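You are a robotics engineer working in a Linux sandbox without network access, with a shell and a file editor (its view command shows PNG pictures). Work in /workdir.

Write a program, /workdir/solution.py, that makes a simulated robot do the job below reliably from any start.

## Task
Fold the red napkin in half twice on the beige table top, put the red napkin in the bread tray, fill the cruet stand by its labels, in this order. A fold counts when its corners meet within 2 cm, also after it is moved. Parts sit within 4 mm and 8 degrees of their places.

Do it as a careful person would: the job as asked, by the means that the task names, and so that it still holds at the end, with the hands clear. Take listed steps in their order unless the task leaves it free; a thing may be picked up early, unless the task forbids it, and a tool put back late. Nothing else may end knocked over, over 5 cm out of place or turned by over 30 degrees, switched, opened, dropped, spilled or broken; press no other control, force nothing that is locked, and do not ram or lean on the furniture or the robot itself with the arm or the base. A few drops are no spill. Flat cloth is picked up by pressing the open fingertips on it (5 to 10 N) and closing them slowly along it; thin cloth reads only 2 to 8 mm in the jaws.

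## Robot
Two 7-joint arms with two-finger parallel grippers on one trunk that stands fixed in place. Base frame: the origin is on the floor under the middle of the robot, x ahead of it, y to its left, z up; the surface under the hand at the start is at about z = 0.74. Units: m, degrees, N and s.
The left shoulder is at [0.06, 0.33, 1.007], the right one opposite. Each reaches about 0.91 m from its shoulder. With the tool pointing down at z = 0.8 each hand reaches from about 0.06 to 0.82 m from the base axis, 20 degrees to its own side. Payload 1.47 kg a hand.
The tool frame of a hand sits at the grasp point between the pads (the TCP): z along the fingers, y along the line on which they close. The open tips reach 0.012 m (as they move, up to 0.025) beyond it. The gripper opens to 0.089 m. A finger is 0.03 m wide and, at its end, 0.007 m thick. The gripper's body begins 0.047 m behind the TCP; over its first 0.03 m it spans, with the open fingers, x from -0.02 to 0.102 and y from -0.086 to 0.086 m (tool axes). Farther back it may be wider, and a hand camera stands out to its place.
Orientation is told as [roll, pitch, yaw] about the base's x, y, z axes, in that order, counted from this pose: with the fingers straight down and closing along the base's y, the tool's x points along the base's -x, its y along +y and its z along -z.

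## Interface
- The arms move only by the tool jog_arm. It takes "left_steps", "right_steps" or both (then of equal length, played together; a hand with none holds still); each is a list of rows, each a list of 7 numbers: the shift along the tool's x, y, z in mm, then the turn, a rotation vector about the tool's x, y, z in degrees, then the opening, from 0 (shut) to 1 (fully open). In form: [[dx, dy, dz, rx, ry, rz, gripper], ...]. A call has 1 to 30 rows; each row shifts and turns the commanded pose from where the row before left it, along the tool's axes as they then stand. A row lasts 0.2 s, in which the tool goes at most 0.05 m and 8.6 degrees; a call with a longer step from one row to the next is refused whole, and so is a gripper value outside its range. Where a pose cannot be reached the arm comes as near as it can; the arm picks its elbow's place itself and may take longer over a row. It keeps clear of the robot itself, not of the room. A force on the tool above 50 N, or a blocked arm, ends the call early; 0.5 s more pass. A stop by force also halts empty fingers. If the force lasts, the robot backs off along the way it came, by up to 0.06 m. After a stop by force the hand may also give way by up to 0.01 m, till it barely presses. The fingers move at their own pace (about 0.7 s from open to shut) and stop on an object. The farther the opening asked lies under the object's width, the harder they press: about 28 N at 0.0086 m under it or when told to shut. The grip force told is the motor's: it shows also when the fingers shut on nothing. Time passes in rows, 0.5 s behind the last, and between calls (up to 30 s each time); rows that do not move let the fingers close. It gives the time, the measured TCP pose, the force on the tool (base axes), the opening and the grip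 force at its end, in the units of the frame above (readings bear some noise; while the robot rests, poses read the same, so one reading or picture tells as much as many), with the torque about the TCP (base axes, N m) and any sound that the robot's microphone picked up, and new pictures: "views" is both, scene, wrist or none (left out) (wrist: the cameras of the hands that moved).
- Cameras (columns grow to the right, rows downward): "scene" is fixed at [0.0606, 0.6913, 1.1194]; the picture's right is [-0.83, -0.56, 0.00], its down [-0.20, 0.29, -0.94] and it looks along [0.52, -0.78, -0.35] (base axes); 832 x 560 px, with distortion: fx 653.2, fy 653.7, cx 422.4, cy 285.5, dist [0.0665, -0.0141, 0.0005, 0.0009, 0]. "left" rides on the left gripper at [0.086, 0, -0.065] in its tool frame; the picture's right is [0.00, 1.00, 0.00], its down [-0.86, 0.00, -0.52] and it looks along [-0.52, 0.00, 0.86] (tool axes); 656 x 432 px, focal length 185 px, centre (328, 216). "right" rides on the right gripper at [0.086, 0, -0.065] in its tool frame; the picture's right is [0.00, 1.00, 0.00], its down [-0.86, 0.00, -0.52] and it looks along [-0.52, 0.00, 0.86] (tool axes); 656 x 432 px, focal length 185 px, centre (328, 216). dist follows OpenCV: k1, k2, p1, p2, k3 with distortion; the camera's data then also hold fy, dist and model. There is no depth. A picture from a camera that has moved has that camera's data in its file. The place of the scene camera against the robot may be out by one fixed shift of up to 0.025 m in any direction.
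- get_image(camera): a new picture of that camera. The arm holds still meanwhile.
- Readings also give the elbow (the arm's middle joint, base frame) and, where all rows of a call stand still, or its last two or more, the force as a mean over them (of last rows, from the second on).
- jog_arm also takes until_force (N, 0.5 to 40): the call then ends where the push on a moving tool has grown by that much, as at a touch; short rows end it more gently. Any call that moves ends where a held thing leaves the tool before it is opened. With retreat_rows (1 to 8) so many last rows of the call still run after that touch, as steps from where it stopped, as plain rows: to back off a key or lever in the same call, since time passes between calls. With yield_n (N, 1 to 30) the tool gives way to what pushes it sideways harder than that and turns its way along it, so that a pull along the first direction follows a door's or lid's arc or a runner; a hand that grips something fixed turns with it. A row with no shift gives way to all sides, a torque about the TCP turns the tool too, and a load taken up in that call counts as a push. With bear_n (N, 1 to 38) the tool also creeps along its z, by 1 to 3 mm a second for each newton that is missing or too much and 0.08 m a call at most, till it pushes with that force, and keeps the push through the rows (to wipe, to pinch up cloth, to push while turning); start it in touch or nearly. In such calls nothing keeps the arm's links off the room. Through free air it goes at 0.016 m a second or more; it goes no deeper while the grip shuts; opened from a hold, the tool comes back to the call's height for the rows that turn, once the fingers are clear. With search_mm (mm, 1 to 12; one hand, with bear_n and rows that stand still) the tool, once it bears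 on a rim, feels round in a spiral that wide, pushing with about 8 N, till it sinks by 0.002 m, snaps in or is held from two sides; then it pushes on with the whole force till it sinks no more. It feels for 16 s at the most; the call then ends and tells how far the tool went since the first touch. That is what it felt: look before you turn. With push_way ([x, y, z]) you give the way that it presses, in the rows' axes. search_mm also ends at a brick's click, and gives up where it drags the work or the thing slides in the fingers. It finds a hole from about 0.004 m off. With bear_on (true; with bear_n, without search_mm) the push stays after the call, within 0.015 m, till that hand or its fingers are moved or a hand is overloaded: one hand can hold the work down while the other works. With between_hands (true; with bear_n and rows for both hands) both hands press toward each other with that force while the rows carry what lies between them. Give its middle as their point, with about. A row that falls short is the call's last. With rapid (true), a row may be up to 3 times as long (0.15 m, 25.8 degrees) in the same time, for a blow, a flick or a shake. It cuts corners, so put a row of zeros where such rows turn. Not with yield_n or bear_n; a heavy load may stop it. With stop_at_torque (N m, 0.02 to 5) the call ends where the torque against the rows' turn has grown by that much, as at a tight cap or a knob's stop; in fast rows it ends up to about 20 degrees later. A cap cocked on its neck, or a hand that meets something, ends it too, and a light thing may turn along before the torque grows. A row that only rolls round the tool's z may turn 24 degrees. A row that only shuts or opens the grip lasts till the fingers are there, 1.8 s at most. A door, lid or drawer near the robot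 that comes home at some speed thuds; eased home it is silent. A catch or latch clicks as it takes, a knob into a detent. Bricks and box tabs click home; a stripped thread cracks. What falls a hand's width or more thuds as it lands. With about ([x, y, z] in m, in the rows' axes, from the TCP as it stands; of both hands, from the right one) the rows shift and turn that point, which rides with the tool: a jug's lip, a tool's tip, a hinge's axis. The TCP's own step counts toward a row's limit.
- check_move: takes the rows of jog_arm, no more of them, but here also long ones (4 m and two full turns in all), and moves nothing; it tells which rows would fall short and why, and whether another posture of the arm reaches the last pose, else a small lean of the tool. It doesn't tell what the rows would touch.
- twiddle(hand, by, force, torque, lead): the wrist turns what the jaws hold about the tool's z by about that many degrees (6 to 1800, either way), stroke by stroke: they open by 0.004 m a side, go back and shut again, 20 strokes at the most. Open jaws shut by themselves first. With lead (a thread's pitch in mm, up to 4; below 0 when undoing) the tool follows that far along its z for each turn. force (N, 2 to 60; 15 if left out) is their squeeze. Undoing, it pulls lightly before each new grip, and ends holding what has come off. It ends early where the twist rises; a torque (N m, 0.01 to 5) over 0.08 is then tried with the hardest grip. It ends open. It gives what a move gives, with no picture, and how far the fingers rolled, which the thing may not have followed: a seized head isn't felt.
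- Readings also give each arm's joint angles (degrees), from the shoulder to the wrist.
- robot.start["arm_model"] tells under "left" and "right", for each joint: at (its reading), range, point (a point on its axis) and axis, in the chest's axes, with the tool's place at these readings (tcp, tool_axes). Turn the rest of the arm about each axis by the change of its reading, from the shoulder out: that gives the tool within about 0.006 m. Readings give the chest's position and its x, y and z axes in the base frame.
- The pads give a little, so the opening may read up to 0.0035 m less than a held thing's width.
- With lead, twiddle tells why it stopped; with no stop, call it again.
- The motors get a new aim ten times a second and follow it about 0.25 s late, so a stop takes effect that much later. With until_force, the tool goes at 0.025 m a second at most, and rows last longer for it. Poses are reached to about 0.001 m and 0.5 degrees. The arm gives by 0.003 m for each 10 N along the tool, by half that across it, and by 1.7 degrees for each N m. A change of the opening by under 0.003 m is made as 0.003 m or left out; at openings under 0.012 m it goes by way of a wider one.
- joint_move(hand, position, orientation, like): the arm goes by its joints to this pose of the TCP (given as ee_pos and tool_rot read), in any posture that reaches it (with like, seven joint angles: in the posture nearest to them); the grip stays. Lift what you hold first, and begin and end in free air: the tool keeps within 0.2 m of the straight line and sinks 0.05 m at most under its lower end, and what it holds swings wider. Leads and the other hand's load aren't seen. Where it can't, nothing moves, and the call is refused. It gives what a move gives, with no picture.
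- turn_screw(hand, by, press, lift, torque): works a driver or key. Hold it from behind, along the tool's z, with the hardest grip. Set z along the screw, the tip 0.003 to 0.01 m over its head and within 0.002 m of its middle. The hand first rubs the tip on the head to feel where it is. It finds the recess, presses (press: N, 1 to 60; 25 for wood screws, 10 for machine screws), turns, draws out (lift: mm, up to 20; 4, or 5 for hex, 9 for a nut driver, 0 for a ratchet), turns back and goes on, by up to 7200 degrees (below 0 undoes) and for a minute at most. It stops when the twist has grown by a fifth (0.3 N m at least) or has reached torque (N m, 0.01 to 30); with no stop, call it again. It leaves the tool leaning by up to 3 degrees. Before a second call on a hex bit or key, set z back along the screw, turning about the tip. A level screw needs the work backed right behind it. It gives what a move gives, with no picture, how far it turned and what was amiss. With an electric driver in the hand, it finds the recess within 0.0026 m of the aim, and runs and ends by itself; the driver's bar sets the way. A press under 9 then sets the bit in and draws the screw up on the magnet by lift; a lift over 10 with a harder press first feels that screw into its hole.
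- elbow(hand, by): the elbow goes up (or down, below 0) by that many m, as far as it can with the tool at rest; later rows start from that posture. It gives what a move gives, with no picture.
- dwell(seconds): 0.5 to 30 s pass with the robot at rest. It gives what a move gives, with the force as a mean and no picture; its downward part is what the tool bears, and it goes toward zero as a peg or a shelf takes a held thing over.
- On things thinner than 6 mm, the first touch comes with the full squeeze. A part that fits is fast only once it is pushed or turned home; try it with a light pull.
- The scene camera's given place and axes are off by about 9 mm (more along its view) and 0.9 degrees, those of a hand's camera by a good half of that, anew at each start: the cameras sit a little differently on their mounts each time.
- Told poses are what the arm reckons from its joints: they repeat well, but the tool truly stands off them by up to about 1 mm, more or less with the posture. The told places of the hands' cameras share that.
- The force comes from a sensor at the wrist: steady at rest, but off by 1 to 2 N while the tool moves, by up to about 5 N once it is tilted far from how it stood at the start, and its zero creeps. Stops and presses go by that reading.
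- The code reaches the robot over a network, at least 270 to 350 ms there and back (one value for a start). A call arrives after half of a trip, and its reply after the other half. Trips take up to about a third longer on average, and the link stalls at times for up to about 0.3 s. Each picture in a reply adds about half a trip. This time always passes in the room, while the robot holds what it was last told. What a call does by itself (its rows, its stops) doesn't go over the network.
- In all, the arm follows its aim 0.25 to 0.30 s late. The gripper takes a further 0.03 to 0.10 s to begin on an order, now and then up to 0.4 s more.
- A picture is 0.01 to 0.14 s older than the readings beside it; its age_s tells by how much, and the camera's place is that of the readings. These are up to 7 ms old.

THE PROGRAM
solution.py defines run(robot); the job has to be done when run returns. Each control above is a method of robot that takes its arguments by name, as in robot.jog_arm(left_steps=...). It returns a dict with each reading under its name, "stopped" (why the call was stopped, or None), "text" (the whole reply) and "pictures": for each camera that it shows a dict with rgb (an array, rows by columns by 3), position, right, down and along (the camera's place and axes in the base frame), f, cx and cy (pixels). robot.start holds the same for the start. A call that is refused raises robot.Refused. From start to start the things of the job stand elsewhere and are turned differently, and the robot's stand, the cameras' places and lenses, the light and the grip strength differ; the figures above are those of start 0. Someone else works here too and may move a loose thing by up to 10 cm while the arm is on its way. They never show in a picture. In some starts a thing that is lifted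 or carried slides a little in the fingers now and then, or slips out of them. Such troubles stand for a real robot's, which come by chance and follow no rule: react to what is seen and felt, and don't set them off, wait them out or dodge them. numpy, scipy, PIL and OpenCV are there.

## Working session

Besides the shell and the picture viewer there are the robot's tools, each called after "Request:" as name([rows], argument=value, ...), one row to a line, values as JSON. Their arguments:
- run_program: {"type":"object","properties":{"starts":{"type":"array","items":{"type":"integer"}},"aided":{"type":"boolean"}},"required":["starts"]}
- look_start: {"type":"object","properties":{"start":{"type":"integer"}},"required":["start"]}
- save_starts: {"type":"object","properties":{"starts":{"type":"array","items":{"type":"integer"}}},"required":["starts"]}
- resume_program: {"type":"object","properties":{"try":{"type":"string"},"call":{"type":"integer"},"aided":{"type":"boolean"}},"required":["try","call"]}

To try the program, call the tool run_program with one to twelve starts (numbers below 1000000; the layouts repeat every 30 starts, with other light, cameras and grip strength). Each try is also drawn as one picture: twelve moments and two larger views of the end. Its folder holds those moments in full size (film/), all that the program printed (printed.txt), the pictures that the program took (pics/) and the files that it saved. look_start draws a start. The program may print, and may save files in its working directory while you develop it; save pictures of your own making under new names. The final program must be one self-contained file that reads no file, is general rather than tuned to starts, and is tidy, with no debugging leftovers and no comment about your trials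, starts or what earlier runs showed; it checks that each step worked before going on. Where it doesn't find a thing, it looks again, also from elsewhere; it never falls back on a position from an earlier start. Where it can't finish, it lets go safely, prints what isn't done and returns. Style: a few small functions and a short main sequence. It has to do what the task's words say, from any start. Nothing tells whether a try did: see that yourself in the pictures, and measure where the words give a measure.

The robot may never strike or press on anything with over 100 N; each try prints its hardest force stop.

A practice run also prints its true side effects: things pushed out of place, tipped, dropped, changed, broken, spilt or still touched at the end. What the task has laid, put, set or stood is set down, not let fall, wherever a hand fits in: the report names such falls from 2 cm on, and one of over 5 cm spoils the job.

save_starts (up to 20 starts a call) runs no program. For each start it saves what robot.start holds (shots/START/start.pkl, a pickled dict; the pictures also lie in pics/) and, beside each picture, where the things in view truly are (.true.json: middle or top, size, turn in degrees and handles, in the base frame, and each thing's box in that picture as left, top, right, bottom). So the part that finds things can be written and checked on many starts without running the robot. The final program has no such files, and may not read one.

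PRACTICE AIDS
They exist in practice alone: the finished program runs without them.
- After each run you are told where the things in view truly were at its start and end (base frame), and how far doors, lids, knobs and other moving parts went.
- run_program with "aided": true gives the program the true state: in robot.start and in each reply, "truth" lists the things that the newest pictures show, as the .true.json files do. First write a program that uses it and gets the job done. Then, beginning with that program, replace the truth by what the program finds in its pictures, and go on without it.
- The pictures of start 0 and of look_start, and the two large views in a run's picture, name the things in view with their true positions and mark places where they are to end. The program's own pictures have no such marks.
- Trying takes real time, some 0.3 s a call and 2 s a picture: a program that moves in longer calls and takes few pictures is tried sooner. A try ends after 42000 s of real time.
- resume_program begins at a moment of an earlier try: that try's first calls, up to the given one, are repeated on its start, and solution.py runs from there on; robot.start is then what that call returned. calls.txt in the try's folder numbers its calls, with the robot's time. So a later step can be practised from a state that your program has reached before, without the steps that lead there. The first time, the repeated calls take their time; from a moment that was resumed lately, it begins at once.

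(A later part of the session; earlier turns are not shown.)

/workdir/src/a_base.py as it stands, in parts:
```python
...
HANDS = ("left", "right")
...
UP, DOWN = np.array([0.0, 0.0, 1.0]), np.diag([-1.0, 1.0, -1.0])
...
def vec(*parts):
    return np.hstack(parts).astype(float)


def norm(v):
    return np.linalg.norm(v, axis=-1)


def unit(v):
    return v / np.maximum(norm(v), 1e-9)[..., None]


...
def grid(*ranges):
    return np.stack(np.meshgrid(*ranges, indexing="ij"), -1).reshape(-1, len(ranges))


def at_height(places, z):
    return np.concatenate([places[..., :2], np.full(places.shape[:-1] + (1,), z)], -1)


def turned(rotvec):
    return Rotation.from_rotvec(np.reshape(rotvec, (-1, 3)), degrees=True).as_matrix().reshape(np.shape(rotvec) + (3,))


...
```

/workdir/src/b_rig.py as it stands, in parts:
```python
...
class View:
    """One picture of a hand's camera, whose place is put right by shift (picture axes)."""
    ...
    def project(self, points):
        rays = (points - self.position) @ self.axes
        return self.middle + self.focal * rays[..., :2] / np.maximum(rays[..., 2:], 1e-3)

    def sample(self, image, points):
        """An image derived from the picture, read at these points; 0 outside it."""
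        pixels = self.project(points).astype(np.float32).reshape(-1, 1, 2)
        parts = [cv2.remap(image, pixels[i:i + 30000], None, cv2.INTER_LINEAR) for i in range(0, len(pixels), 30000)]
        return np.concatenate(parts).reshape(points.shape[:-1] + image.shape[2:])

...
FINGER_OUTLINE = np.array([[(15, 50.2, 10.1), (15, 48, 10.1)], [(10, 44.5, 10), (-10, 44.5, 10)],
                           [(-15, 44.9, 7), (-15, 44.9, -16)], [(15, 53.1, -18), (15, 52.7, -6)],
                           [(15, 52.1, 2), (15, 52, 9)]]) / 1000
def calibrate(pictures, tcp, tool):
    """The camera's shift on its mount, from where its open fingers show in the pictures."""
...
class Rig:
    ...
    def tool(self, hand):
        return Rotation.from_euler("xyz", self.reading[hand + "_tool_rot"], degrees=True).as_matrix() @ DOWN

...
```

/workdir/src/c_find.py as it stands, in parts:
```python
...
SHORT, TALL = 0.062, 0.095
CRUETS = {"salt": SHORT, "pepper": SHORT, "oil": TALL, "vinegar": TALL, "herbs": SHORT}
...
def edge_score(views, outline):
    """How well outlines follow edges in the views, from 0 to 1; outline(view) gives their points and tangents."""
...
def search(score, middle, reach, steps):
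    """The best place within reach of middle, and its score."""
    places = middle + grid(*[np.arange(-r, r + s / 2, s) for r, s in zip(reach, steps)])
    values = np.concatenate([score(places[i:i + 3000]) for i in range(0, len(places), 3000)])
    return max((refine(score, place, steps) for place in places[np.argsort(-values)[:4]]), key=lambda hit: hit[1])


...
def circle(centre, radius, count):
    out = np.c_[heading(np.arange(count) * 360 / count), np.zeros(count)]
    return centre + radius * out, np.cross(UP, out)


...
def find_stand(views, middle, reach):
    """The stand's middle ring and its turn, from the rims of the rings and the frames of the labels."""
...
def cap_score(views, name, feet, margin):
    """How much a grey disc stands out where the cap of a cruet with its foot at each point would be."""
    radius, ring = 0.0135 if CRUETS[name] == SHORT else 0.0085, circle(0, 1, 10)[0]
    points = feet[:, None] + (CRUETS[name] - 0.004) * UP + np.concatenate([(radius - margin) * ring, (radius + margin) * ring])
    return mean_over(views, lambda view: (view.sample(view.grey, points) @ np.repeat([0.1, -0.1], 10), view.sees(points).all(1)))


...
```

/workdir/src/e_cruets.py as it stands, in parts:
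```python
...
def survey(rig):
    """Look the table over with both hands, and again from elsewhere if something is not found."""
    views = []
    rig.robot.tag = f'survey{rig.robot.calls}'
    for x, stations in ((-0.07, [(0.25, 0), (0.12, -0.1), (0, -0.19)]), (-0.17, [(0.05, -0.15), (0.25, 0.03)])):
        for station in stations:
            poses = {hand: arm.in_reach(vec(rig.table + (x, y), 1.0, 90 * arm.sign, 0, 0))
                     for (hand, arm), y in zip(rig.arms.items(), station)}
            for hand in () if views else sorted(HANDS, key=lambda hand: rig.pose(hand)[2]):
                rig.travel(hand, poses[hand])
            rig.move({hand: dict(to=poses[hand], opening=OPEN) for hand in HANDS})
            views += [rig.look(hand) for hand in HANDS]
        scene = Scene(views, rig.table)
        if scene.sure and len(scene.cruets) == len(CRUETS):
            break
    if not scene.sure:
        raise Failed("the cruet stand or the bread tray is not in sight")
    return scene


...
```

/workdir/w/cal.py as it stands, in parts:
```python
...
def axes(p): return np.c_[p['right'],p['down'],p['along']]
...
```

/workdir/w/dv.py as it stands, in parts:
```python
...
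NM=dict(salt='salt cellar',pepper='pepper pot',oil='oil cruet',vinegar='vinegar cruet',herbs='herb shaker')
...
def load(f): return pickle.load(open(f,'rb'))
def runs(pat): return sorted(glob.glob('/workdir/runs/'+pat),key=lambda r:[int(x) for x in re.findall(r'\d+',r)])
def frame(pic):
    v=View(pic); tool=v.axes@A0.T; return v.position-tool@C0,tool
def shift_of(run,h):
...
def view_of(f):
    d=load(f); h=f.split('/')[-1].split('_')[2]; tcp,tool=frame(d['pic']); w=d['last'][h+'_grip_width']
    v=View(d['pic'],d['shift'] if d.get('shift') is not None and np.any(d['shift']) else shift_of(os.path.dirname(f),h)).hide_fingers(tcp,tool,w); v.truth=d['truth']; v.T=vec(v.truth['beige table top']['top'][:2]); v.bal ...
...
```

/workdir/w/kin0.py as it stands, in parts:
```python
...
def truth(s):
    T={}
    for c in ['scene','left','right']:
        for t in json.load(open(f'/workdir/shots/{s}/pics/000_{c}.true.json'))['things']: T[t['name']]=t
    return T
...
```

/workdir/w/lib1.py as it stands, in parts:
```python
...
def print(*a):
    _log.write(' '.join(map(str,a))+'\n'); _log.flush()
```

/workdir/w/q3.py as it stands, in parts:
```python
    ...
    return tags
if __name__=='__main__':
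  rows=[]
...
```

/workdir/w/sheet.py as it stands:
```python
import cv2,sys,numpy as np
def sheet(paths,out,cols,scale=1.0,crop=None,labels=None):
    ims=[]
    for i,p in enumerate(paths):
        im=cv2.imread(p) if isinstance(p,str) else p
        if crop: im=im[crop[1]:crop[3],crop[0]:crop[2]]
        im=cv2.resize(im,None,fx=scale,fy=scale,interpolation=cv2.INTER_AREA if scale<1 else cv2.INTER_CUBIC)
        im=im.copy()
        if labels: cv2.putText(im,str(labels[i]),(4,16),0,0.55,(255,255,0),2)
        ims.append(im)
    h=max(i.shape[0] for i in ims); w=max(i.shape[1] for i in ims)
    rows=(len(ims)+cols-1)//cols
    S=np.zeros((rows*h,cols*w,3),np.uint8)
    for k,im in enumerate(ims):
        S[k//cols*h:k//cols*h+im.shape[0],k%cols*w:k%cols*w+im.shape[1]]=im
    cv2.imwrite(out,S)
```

View /workdir/w/a.jpg

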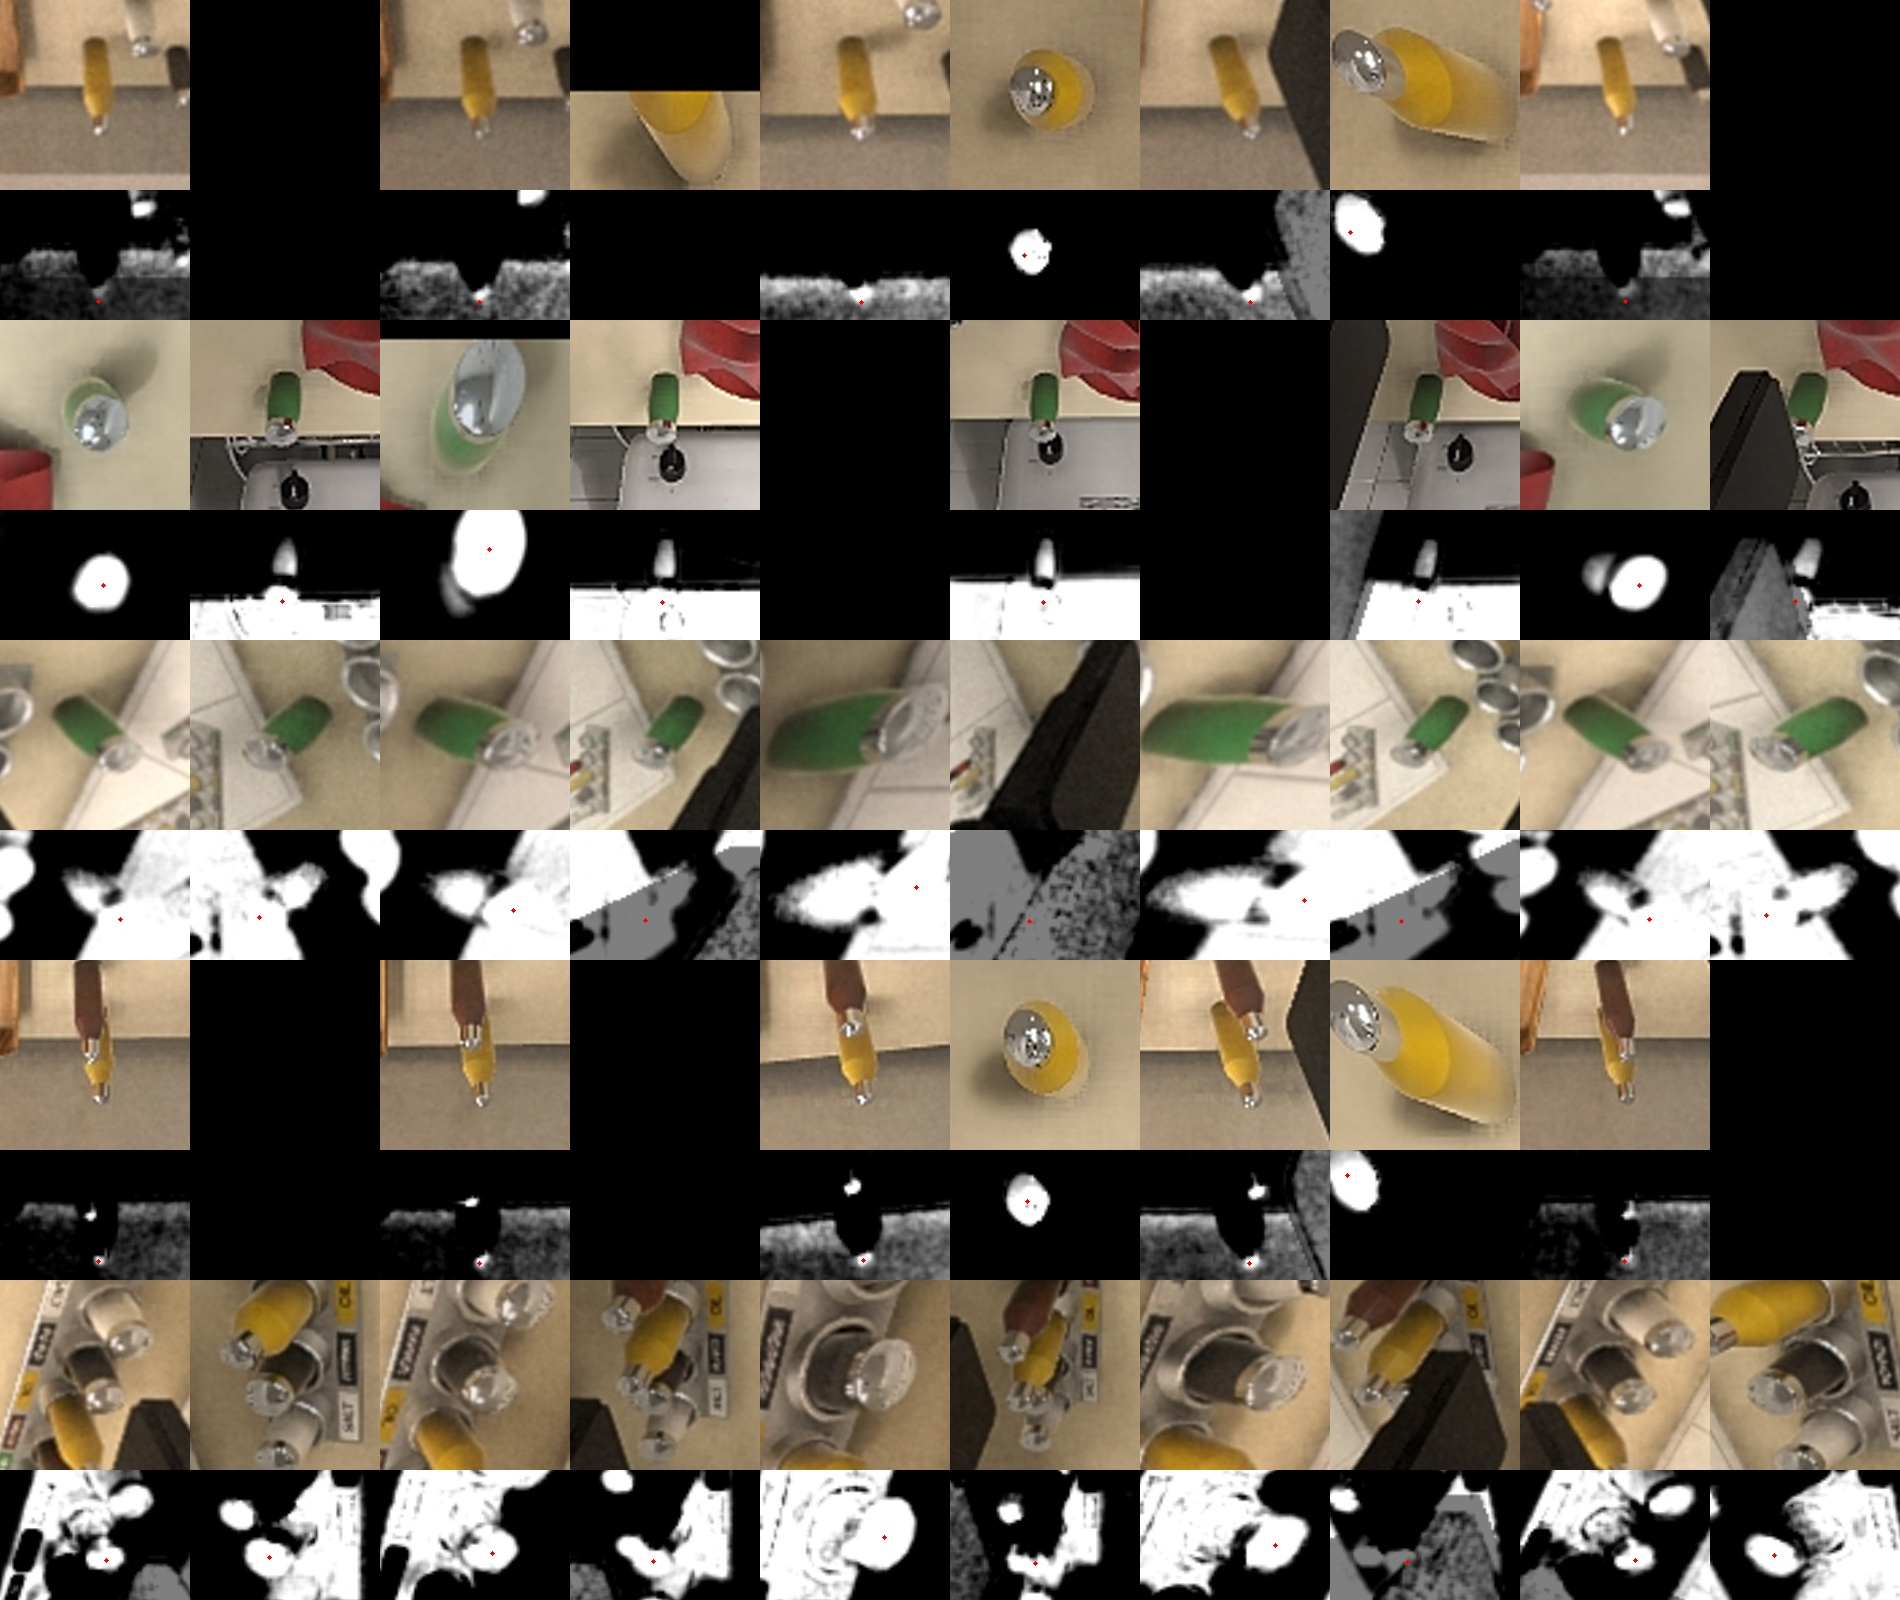

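```bash
cd /workdir; cat > w/q4.py <<'E'
exec(open('w/dv.py').read())
ims=[];lab=[]
for run in runs('029*'):
    seen=set()
    for f in sorted(glob.glob(run+'/shot_*-low.pkl')):
        n=f.split('_')[-1][:-8]; v=view_of(f); t=v.truth[NM[n]]; c=vec(t['centre'][:2],t['foot_top_z'][0])
        p,s=search(lambda P:cap_score([v],n,at_height(P,c[2]),.0013),c[:2],(.004,.004),vec(.002,.002))
        if s<.6 and (n,v.hand) not in seen:
            seen.add((n,v.hand)); p=v.project(c+(0,0,.05)); M=np.float32([[2,0,150-2*p[0]],[0,2,130-2*p[1]]])
            ims.append(np.vstack([cv2.warpAffine(v.rgb[...,::-1].astype(np.uint8),M,(300,260)),cv2.warpAffine(cv2.cvtColor((v.grey*255*(.5+.5*v.clear)).astype(np.uint8),cv2.COLOR_GRAY2BGR),M,(300,260))])); lab.append(f'{v.name[:10]} {n} {s:.2f}')
sheet(ims,'w/a.jpg',6,1,labels=lab)
E
python3 w/q4.py; grep -A12 "MOVE pepper right 40" runs/029_start609/log.txt | head -16 | cut -c1-330
```

```text
MOVE pepper right 40 0.008 spins -85 92 None t 138.8
  stand [ 0.722  0.028 -0.8  ] 0.71 err [ 1.  -2.1] tilt 0 z [0.74, 0.765]
  low 0.89 err [-0.3 -0.5] tilt 0 z [0.74, 0.802]
  way [0.02 0.02 0.02 0.02 0.02 0.02 0.02 0.05 0.05 0.05 0.05 0.05 0.05 0.05]
  #76 t163.0 STOP stopped in row 30 (right hand): the arm was blocked; the commanded pose is now the measure
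  PUT BACK
  #77 t164.5 STOP stopped in row 3 (right hand): the arm was blocked; the commanded pose is now the measured
  #78 t165.8 STOP stopped in row 2 (right hand): the arm was blocked; the commanded pose is now the measured
  #82 t189.2 STOP stopped in row 4 (right hand): the force on the tool changed by as much as was asked; the 
  down dz 0.0026 0.0315
#85 t192.6 wall630 pepper-done left [ 0.28   0.421  1.1   20.    -0.094 -0.034] q [-21. -46.  -1. 132.  -0.  94.  -2.] F [0.3, 0.0, 0.5] w 0.0888
#85 t192.6 wall630 pepper-done right [  0.742  -0.239   0.928 -73.342   5.827 -33.886] q [ 23.  55. -10.  46. -26.  84.  94.] F [0.4, -0.2, -1.3] w 0.0888
  NAP pepper-done [[0.401, 0.16, 0.753], [0.453, 0.075, 0.741], [0.574, -0.003, 0.743], [0.442, 0.101, 0.789]] top 0.814 mm [ 56  80 100 144 174 238]
--
MOVE pepper right 40 0.009 spins -67 92 None t 206.5
  stand [ 0.722  0.027 -0.725] 0.71 err [ 0.8 -2.6] tilt 0 z [0.74, 0.765]
```

View /workdir/w/a.jpg

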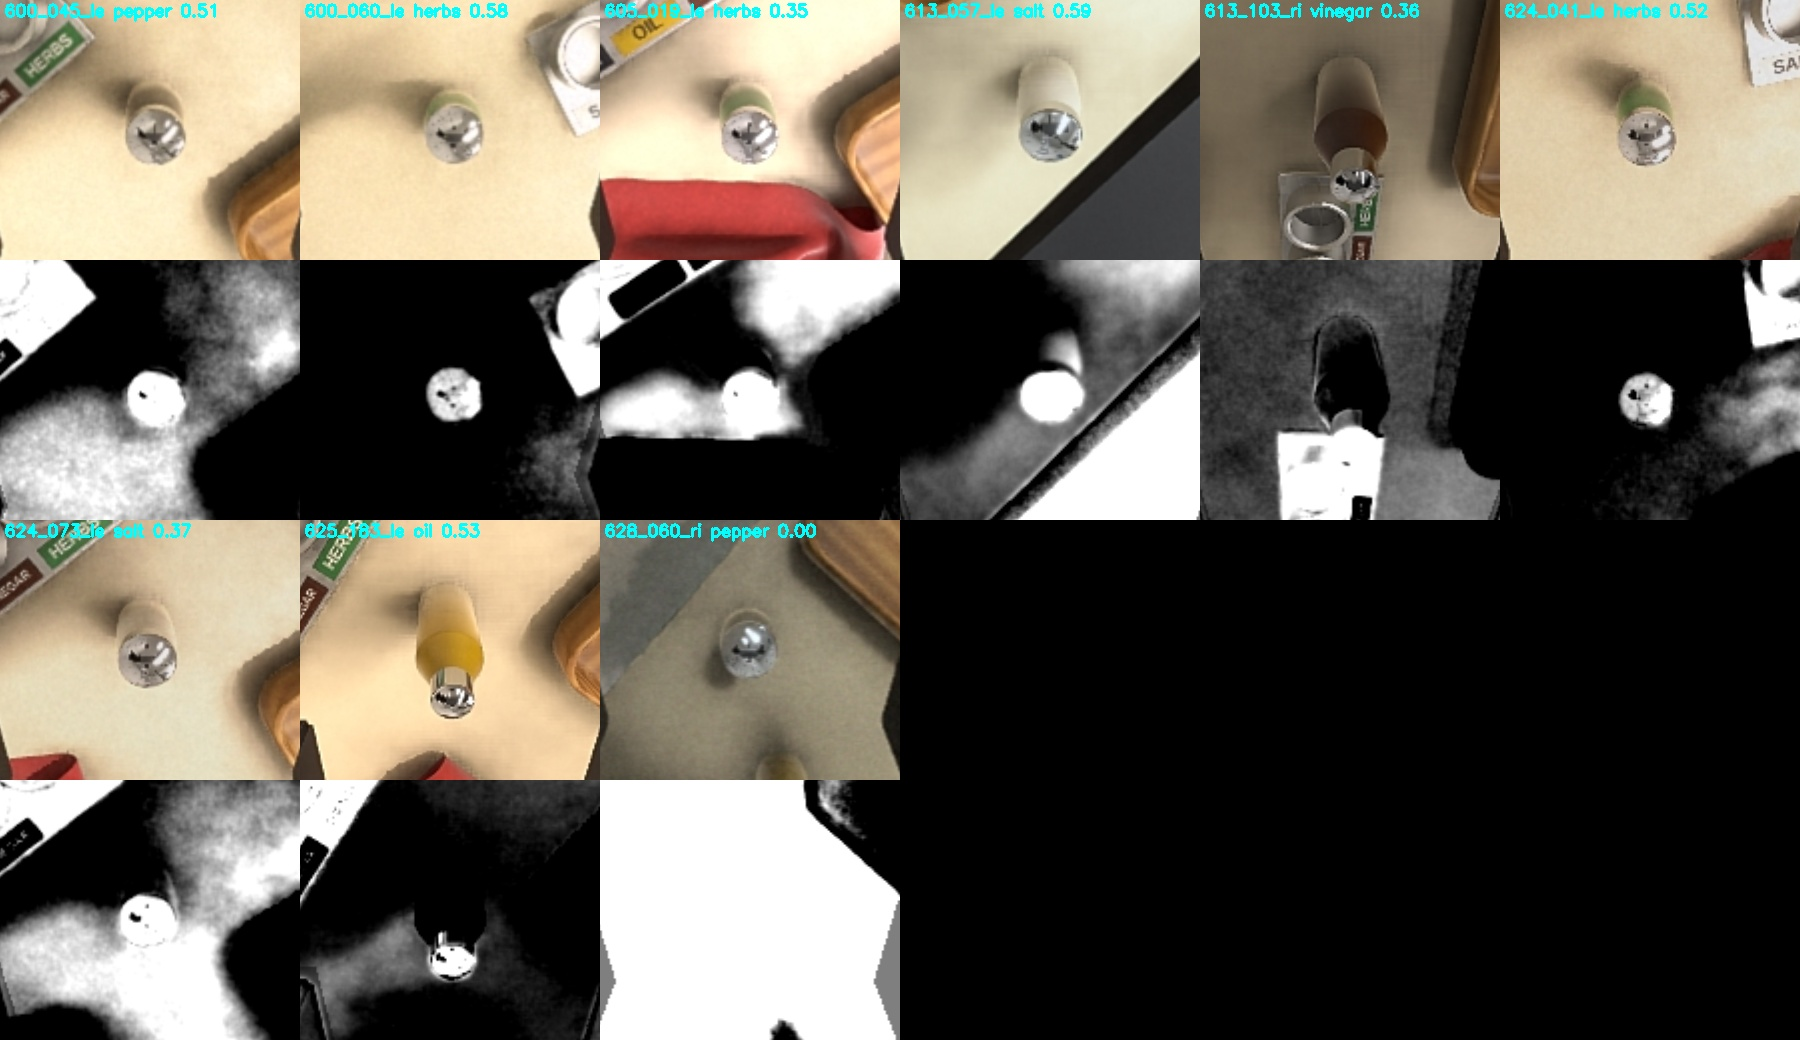

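```bash
cd /workdir; cat > w/v10.py <<'E'
exec(open('w/dv.py').read())
if not os.path.exists('/tmp/low.pkl'):
    D=[]
    for run in runs('029*')+runs('007*'):
        cnt={}
        for f in sorted(glob.glob(run+'/shot_*-low.pkl')):
            n=f.split('_')[-1][:-8]; h=f.split('_')[-2]; cnt[n,h]=cnt.get((n,h),0)+1
            if cnt[n,h]>2: continue
            v=view_of(f); t=v.truth[NM[n]]; c=vec(t['centre'][:2],t['foot_top_z'][0])
            if t['tilt']<3 and norm(c[:2]-v.tcp[:2])<.02: D.append((f,n,c))
    pickle.dump(D,open('/tmp/low.pkl','wb'))
D=[(view_of(f),n,c) for f,n,c in load('/tmp/low.pkl')]
for v,n,c in D: v.warm=cv2.GaussianBlur(v.tones[...,0]-v.tones[...,2],(0,0),.7); v.sm=cv2.GaussianBlur(v.tones,(0,0),.7)
ring,tan=circle(0,1,20)
def feats(v,n,feet,dz,r,m):
    c=feet[:,None]+(CRUETS[n]-dz)*UP
    ch=np.tanh((v.sample(v.warm,c+(r+m)*ring)-v.sample(v.warm,c+(r-m)*ring))/.12).mean(1)
    e0=edge_score([v],lambda _:(c+r*ring,tan)); e1=edge_score([v],lambda _:(c+(r+.003)*ring,tan))
    return np.array([ch,e0,e1])
if __name__=='__main__':
  for H,ps in ((SHORT,[(.004,.0135),(.006,.0135),(.008,.0135),(.006,.014)]),(TALL,[(.004,.0085),(.004,.009),(.003,.008)])):
    for dz,r in ps:
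      for w in ((1,0,0),(0,1,-1),(1,1,-1),(1,1,-.5)):
        E=[];F=[]
        for v,n,c in D:
            if CRUETS[n]!=H: continue
            sc=lambda P: vec(w)@feats(v,n,at_height(P,c[2]),dz,r,.0015)
            p,s=search(sc,c[:2]+.001,(.01,.01),vec(.002,.002)); e=(p-c[:2])*1000; E.append([e@unit(v.tool[:2,0]),e@v.tool[:2,1],s])
            F.append(sc(c[:2]+.04*v.tool[:2,1]+grid(*[np.arange(-.01,.011,.002)]*2)).max())
        E=np.array(E); print(H,dz,r,w,len(E),'mean',E.mean(0).round(2),'sd',E.std(0).round(2),'max',np.abs(E[:,:2]).max(0).round(1),'low s',np.sort(E[:,2])[:3].round(2),'false',np.percentile(F,[50,80,95]).round(2))
E
python3 w/v10.py
```

```text
0.062 0.004 0.0135 (1, 0, 0) 92 mean [ 0.26 -0.5   0.8 ] sd [1.14 1.   0.08] max [3.  2.9] low s [0.45 0.47 0.56] false [0.17 0.27 0.35]
0.062 0.004 0.0135 (0, 1, -1) 92 mean [ 0.76 -0.22  0.43] sd [2.1  1.23 0.07] max [11.4  4.6] low s [0.26 0.28 0.31] false [0.06 0.12 0.21]
0.062 0.004 0.0135 (1, 1, -1) 92 mean [ 0.21 -0.3   1.2 ] sd [1.18 1.06 0.11] max [3.3 3. ] low s [0.91 0.97 0.99] false [0.18 0.28 0.4 ]
0.062 0.004 0.0135 (1, 1, -0.5) 92 mean [ 0.22 -0.29  1.27] sd [1.16 1.05 0.1 ] max [3.2 3.1] low s [1.03 1.04 1.05] false [0.2  0.3  0.42]
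0.062 0.006 0.0135 (1, 0, 0) 92 mean [-0.48 -0.5   0.81] sd [1.07 0.99 0.08] max [3.2 3. ] low s [0.47 0.49 0.57] false [0.16 0.27 0.34]
0.062 0.006 0.0135 (0, 1, -1) 92 mean [-0.05 -0.21  0.42] sd [2.33 1.22 0.07] max [10.6  4.4] low s [0.27 0.27 0.28] false [0.07 0.12 0.2 ]
0.062 0.006 0.0135 (1, 1, -1) 92 mean [-0.63 -0.29  1.19] sd [1.14 1.04 0.11] max [3.5 2.9] low s [0.92 0.97 0.99] false [0.17 0.28 0.39]
0.062 0.006 0.0135 (1, 1, -0.5) 92 mean [-0.56 -0.3   1.27] sd [1.13 1.05 0.1 ] max [3.  3.1] low s [1.03 1.05 1.05] false [0.18 0.31 0.43]
0.062 0.008 0.0135 (1, 0, 0) 92 mean [-1.22 -0.51  0.81] sd [1.14 1.01 0.08] max [3.8 3.1] low s [0.5  0.51 0.58] false [0.16 0.27 0.32]
0.062 0.008 0.0135 (0, 1, -1) 92 mean [-0.16 -0.32  0.4 ] sd [3.42 1.19 0.07] max [12.1  4.1] low s [0.25 0.26 0.29] false [0.06 0.12 0.19]
0.062 0.008 0.0135 (1, 1, -1) 92 mean [-1.39 -0.3   1.17] sd [1.33 1.05 0.11] max [4.7 3.2] low s [0.93 0.94 0.95] false [0.16 0.29 0.38]
0.062 0.008 0.0135 (1, 1, -0.5) 92 mean [-1.35 -0.32  1.25] sd [1.23 1.05 0.1 ] max [4.1 3.2] low s [1.03 1.04 1.05] false [0.18 0.31 0.4 ]
0.062 0.006 0.014 (1, 0, 0) 92 mean [-0.53 -0.5   0.78] sd [1.15 1.04 0.09] max [4.8 3. ] low s [0.45 0.46 0.52] false [0.16 0.26 0.33]
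0.062 0.006 0.014 (0, 1, -1) 92 mean [ 0.01 -0.22  0.44] sd [1.99 1.07 0.07] max [13.   3.3] low s [0.26 0.3  0.31] false [0.07 0.12 0.21]
0.062 0.006 0.014 (1, 1, -1) 92 mean [-0.4  -0.3   1.19] sd [1.24 1.04 0.11] max [3.8 3.1] low s [0.87 0.92 0.95] false [0.17 0.27 0.39]
0.062 0.006 0.014 (1, 1, -0.5) 92 mean [-0.47 -0.3   1.25] sd [1.19 1.02 0.11] max [3.8 2.9] low s [0.98 0.99 1.  ] false [0.19 0.29 0.4 ]
0.095 0.004 0.0085 (1, 0, 0) 48 mean [ 0.87 -0.41  0.89] sd [0.97 0.84 0.07] max [2.6 2.2] low s [0.71 0.72 0.72] false [0.3  0.35 0.4 ]
0.095 0.004 0.0085 (0, 1, -1) 48 mean [ 1.33 -0.21  0.47] sd [2.91 0.93 0.06] max [9.8 2.2] low s [0.34 0.35 0.35] false [0.04 0.12 0.19]
0.095 0.004 0.0085 (1, 1, -1) 48 mean [ 0.44 -0.27  1.32] sd [0.99 0.82 0.1 ] max [2.4 1.9] low s [1.06 1.06 1.12] false [0.32 0.4  0.44]
0.095 0.004 0.0085 (1, 1, -0.5) 48 mean [ 0.49 -0.24  1.37] sd [0.93 0.88 0.1 ] max [2.3 2. ] low s [1.14 1.15 1.16] false [0.32 0.43 0.51]
0.095 0.004 0.009 (1, 0, 0) 48 mean [ 1.15 -0.42  0.86] sd [1.05 0.81 0.09] max [3.8 2.2] low s [0.64 0.65 0.65] false [0.27 0.32 0.38]
0.095 0.004 0.009 (0, 1, -1) 48 mean [ 1.2  -0.12  0.47] sd [2.82 1.05 0.07] max [8.9 2.5] low s [0.33 0.36 0.36] false [0.04 0.12 0.18]
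0.095 0.004 0.009 (1, 1, -1) 48 mean [ 0.47 -0.22  1.28] sd [0.98 0.85 0.13] max [2.8 2.3] low s [0.92 0.95 0.98] false [0.28 0.37 0.47]
0.095 0.004 0.009 (1, 1, -0.5) 48 mean [ 0.57 -0.22  1.33] sd [0.94 0.85 0.13] max [2.8 2.3] low s [1.01 1.02 1.04] false [0.29 0.41 0.51]
0.095 0.003 0.008 (1, 0, 0) 48 mean [ 1.19 -0.38  0.89] sd [1.05 0.84 0.06] max [2.8 2. ] low s [0.72 0.72 0.74] false [0.3  0.36 0.44]
0.095 0.003 0.008 (0, 1, -1) 48 mean [ 2.11 -0.16  0.43] sd [2.49 0.86 0.07] max [8.2 2.1] low s [0.29 0.31 0.32] false [0.05 0.12 0.2 ]
0.095 0.003 0.008 (1, 1, -1) 48 mean [ 0.86 -0.24  1.28] sd [1.01 0.87 0.09] max [2.8 2. ] low s [1.12 1.14 1.14] false [0.32 0.39 0.53]
0.095 0.003 0.008 (1, 1, -0.5) 48 mean [ 0.93 -0.26  1.34] sd [0.93 0.88 0.08] max [2.8 2. ] low s [1.18 1.21 1.23] false [0.32 0.43 0.6 ]
```

```bash
cd /workdir; ls runs/029_start612/film/; python3 -c "
import cv2; im=cv2.imread('runs/029_start612/film.png'); print(im.shape); h=im.shape[0]; cv2.imwrite('w/a.jpg',im[int(h*.58):])"
```

```text
00_0s.png
01_18s.png
02_46s.png
03_66s.png
04_84s.png
05_102s.png
06_133s.png
07_175s.png
08_209s.png
09_247s.png
10_320s.png
11_366s.png
(1000, 1280, 3)
```

View /workdir/w/a.jpg

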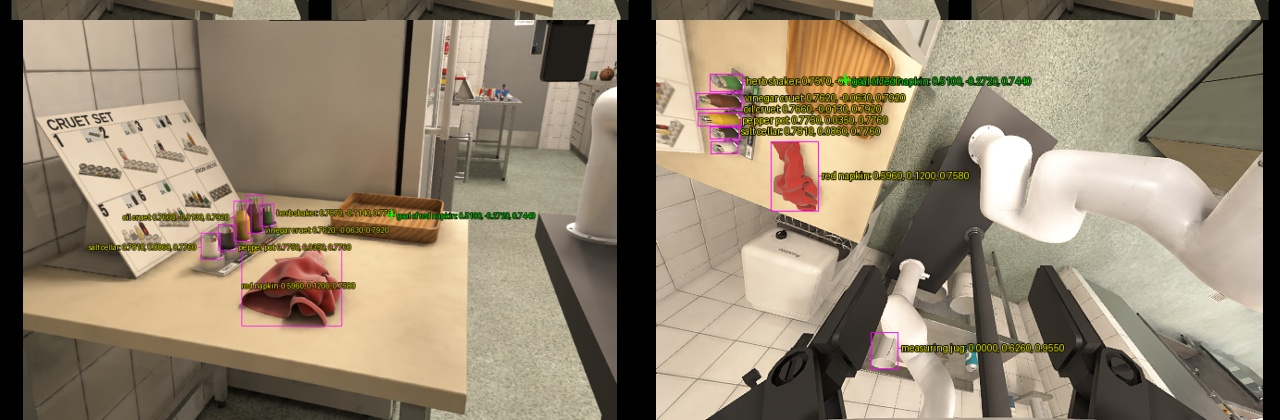

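```bash
cd /workdir; ls runs/029_start612/pics | head -8; cat runs/029_start612/pics/000_left.json | head -c 600; echo; cat > w/c1.py <<'E'
exec(open('w/dv.py').read())
import json
def start_pic(run,h):
    d=json.load(open(f'{run}/pics/000_{h}.json')); d={k:(np.array(x) if isinstance(x,list) else x) for k,x in d.items()}; d['rgb']=cv2.imread(f'{run}/pics/000_{h}.png')[...,::-1]; return d
def matches(pictures):
    sift=cv2.SIFT_create(contrastThreshold=0.015); found=[sift.detectAndCompute(cv2.cvtColor(np.ascontiguousarray(p['rgb']),cv2.COLOR_RGB2GRAY),None) for p in pictures]; out=[]
    for i,j in itertools.combinations(range(len(pictures)),2):
        for a,b in cv2.BFMatcher().knnMatch(found[i][1],found[j][1],k=2):
            pa,pb=found[i][0][a.queryIdx].pt,found[j][0][a.trainIdx].pt
            if a.distance<.75*b.distance and norm(vec(pa)-pb)>10: out.append((i,j,*pa,*pb))
    return np.array(out)
def cal2(pictures,tcp,tool,shift,off=0.):
    m=matches(pictures); V=[View(p) for p in pictures]; view=V[-1]
    lines = tcp + np.stack([FINGER_OUTLINE, FINGER_OUTLINE[:, ::-1] * (1, -1, 1)]).reshape(-1, 2, 3) @ tool.T
    pts=(lines.reshape(-1,3)-view.position)@view.axes; target=(pts-shift)[:,:2]/(pts-shift)[:,2:]
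    A=np.array([v.axes for v in V]); P=np.array([v.position for v in V]); I=m[:,:2].astype(int).T
    rays=unit(np.concatenate([(m[:,2:].reshape(-1,2,2)+off-view.middle)/view.focal,np.ones((len(m),2,1))],-1)).swapaxes(0,1)
    def epi(x):
        s,R=x[:3]/1000,turned(x[3:]); d=np.einsum('knij,knj->kni',A[I]@R,rays); c=P[I]+A[I]@s; b=unit(c[1]-c[0])
        return 185*(np.cross(d[0],d[1])*b).sum(1)/np.sqrt(norm(np.cross(d[0],b))**2+norm(np.cross(d[1],b))**2)
    def res(x):
        q=(pts-x[:3]/1000)@turned(x[3:]); return np.r_[185*(q[:,:2]/q[:,2:]-target).ravel(),epi(x)[good],x[3:]*.5]
    x=np.r_[shift*1000,0,0,0]; good=np.abs(epi(x))<5
    x=least_squares(res,x,loss='cauchy',f_scale=.5).x; return x,good.sum(),np.median(np.abs(epi(x)[good]))
if __name__=='__main__':
  import sys; mode=sys.argv[1]; off=float(sys.argv[2]); ALL=[]
  for run in runs('029*'):
    for h in HANDS:
        cal=load(sorted(glob.glob(f'{run}/shot_*_{h}_cal.pkl'))[0])['pic']; sv=[load(f) for f in sorted(glob.glob(f'{run}/shot_*_{h}_survey*.pkl'))[:3]]; shift=sv[0]['shift']
        pics=[start_pic(run,h)]+([d['pic'] for d in sv] if mode=='all' else [])+[cal]
        x,n,r=cal2(pics,*frame(cal),shift,off); E=[]
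        for f in sorted(glob.glob(f'{run}/shot_*_{h}_stand.pkl'))[:1]:
            v=view_of(f); g=vec(v.truth['cruet stand']['centre'][:2])+(.009,0)
            for k in range(2):
                st,s=find_stand([v],vec(g,0),(.006,.006,3)); E.append(vec(1000*(st[:2]-g),st[2]))
                p=load(f)['pic']; v.position=p['position']+v.axes@x[:3]/1000; v.axes=v.axes@turned(x[3:])
            ALL.append(E)
        print(run[-3:],h[0],x.round(2),n,round(r,2),np.round(E,1).tolist())
  ALL=np.array(ALL); print(ALL.mean(0),ALL.std(0))
E
python3 w/c1.py all 0
```

```text
000_left.json
000_left.png
000_right.json
000_right.png
000_scene.json
000_scene.png
003_left.json
003_left.png
{"position": [0.3379, 0.1836, 1.1075], "right": [-0.0017, 1.0, 0.0008], "down": [0.8562, 0.0009, 0.5166], "along": [0.5166, 0.0016, -0.8562], "f": 184.6, "cx": 328.0, "cy": 216.0, "age_s": 0.121}
600 l [ 3.39  3.01  0.47 -0.46 -0.47 -0.08] 675 0.2 [[-0.8, -2.3, 0.2], [-2.0, -0.8, 0.4]]
600 r [-2.06  5.02 -7.55  0.15  0.25 -0.  ] 822 0.16 [[-0.3, 0.8, -0.5], [0.0, 0.4, -0.4]]
605 l [-4.51  3.55 -7.29 -0.02  0.37  0.28] 652 0.14 [[-1.5, 1.8, 0.2], [-1.8, 0.4, 0.2]]
605 r [-0.57  0.25  1.62  0.17  0.19 -0.08] 981 0.12 [[-0.3, 0.8, -0.1], [0.0, 0.8, 0.2]]
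609 l [-1.92  3.52 -2.47 -0.87 -0.42  0.41] 836 0.25 [[0.0, 1.2, 0.4], [-2.5, 1.1, 0.0]]
609 r [ 0.84  6.71  4.66  0.12  0.21 -0.18] 700 0.22 [[1.0, -2.2, -0.8], [1.0, -2.2, -0.6]]
612 l [ 1.93 -0.74  2.23 -0.02 -0.08 -0.06] 789 0.23 [[-0.5, -0.3, -1.3], [-0.5, 0.0, -1.3]]
612 r [-0.03 -2.91  6.72  0.15  0.29 -0.12] 1114 0.12 [[0.3, 2.2, -0.4], [0.5, 2.2, -0.2]]
613 l [-4.21 -0.04  2.57 -0.09  0.38 -0.01] 610 0.2 [[1.0, 0.8, 0.4], [0.8, 0.0, 0.5]]
613 r [-5.29 -2.31 -0.53 -0.66  0.14  0.18] 525 0.21 [[1.6, 3.0, 0.6], [0.3, 2.0, 0.2]]
614 l [-2.46  0.04  1.39  0.11  0.57  0.09] 581 0.28 [[-0.3, 2.0, 0.0], [0.3, 0.8, 0.2]]
614 r [-0.59 -6.31  4.79 -0.21 -0.36  0.01] 748 0.24 [[0.3, 0.0, 0.0], [-0.3, 0.4, -0.2]]
617 l [ 1.13 -9.21 -4.43  0.25  0.39 -0.11] 1028 0.17 [[-3.0, 1.5, 0.2], [-2.0, 0.8, 0.7]]
617 r [-0.2  -2.41 -2.79  0.29 -0.02 -0.1 ] 1224 0.16 [[-1.5, -0.3, -0.2], [-0.7, 0.3, -0.2]]
619 l [-1.55 -1.41  2.07  0.14 -0.04  0.11] 977 0.17 [[-1.8, 1.2, 0.1], [-1.5, 1.1, 0.0]]
619 r [-0.94  2.2  -3.85 -0.41 -0.39  0.16] 922 0.15 [[0.5, 0.8, 0.5], [-0.5, 1.5, 0.2]]
621 l [-2.13 -0.11  5.41 -0.17  0.62 -0.1 ] 995 0.14 [[-0.3, 0.4, 0.0], [-0.5, 0.0, 0.7]]
621 r [ 2.59 -3.21  7.6   0.18  0.11  0.01] 839 0.18 [[-0.5, 1.2, 0.1], [0.0, 0.8, 0.0]]
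624 l [-4.26 -3.01 -2.06 -0.14 -0.13  0.23] 598 0.23 [[-1.0, 3.8, 0.4], [-1.2, 3.4, 0.7]]
624 r [-4.47  2.53  5.49 -0.02 -0.54  0.21] 721 0.08 []
625 l [ -8.57   0.99 -13.22   0.04  -0.15   0.03] 501 0.18 [[0.3, 1.1, 0.2], [0.5, 1.4, 0.0]]
625 r [-3.41 -1.56 -6.42 -0.17  0.35 -0.1 ] 846 0.18 [[-0.3, 3.8, -0.2], [-1.0, 3.3, 0.0]]
628 l [  0.73  -1.22 -12.34  -0.1    0.01   0.15] 532 0.19 []
628 r [-0.53  5.45 -4.4  -0.32  0.34 -0.08] 737 0.17 [[-0.7, 1.2, -0.4], [-1.5, 0.8, -0.2]]
[[-0.348  1.009 -0.024]
 [-0.573  0.832  0.044]] [[1.013 1.488 0.431]
 [0.97  1.203 0.436]]
```

```bash
cd /workdir; cat > w/c2.py <<'E'
__name__='x'; exec(open('w/c1.py').read())
ims=[];lab=[]
for s,h in ((624,'left'),(625,'right'),(609,'right'),(612,'right')):
    run=f'runs/029_start{s}'; cal=load(sorted(glob.glob(f'{run}/shot_*_{h}_cal.pkl'))[0])['pic']; sv=[load(f) for f in sorted(glob.glob(f'{run}/shot_*_{h}_survey*.pkl'))[:3]]; shift=sv[0]['shift']
    tcp,tool=frame(cal); print(s,h,shift*1000,[(1000*calibrate([d['pic']],*frame(d['pic']))).round(1) for d in sv], 1000*calibrate([d['pic'] for d in sv]+[cal],tcp,tool))
    v=View(cal,shift); lines = tcp + np.stack([FINGER_OUTLINE, FINGER_OUTLINE[:, ::-1] * (1, -1, 1)]).reshape(-1, 2, 3) @ tool.T
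    im=np.maximum(cal['rgb'],start_pic(run,h)['rgb'])[220:380,190:470,::-1]; im=cv2.resize((255*(im/255)**.6).astype(np.uint8),None,fx=3.4,fy=3.4,interpolation=cv2.INTER_CUBIC)
    for a,b in ((v.project(lines)-(190,220)+.5)*3.4).astype(int): cv2.line(im,tuple(a),tuple(b),(0,255,0),1)
    ims.append(im); lab.append(f'{s}{h}')
sheet(ims,'w/a.jpg',2,1,labels=lab)
E
python3 w/c2.py
```

```text
624 left [-4.69  -2.707 -2.112] [array([-4.7, -4.1, -2.1]), array([-4.7, -4.1, -2.1]), array([-4.7, -4.1, -2.1])] [-4.702 -4.101 -2.085]
625 right [-2.565 -1.265 -6.583] [array([-1.8, -0.8, -7.4]), array([-1.8, -0.6, -7.1]), array([-1.9, -0.7, -7.3])] [-1.849 -0.832 -7.285]
609 right [1.363 6.499 4.7  ] [array([0.8, 6.4, 3.9]), array([0.8, 6.4, 4. ]), array([0.8, 6.4, 3.9])] [0.816 6.369 3.955]
612 right [ 0.652 -3.15   6.805] [array([ 1.2, -2.8,  6.6]), array([ 1.2, -2.8,  6.7]), array([ 1.2, -2.8,  6.6])] [ 1.188 -2.813  6.648]
```

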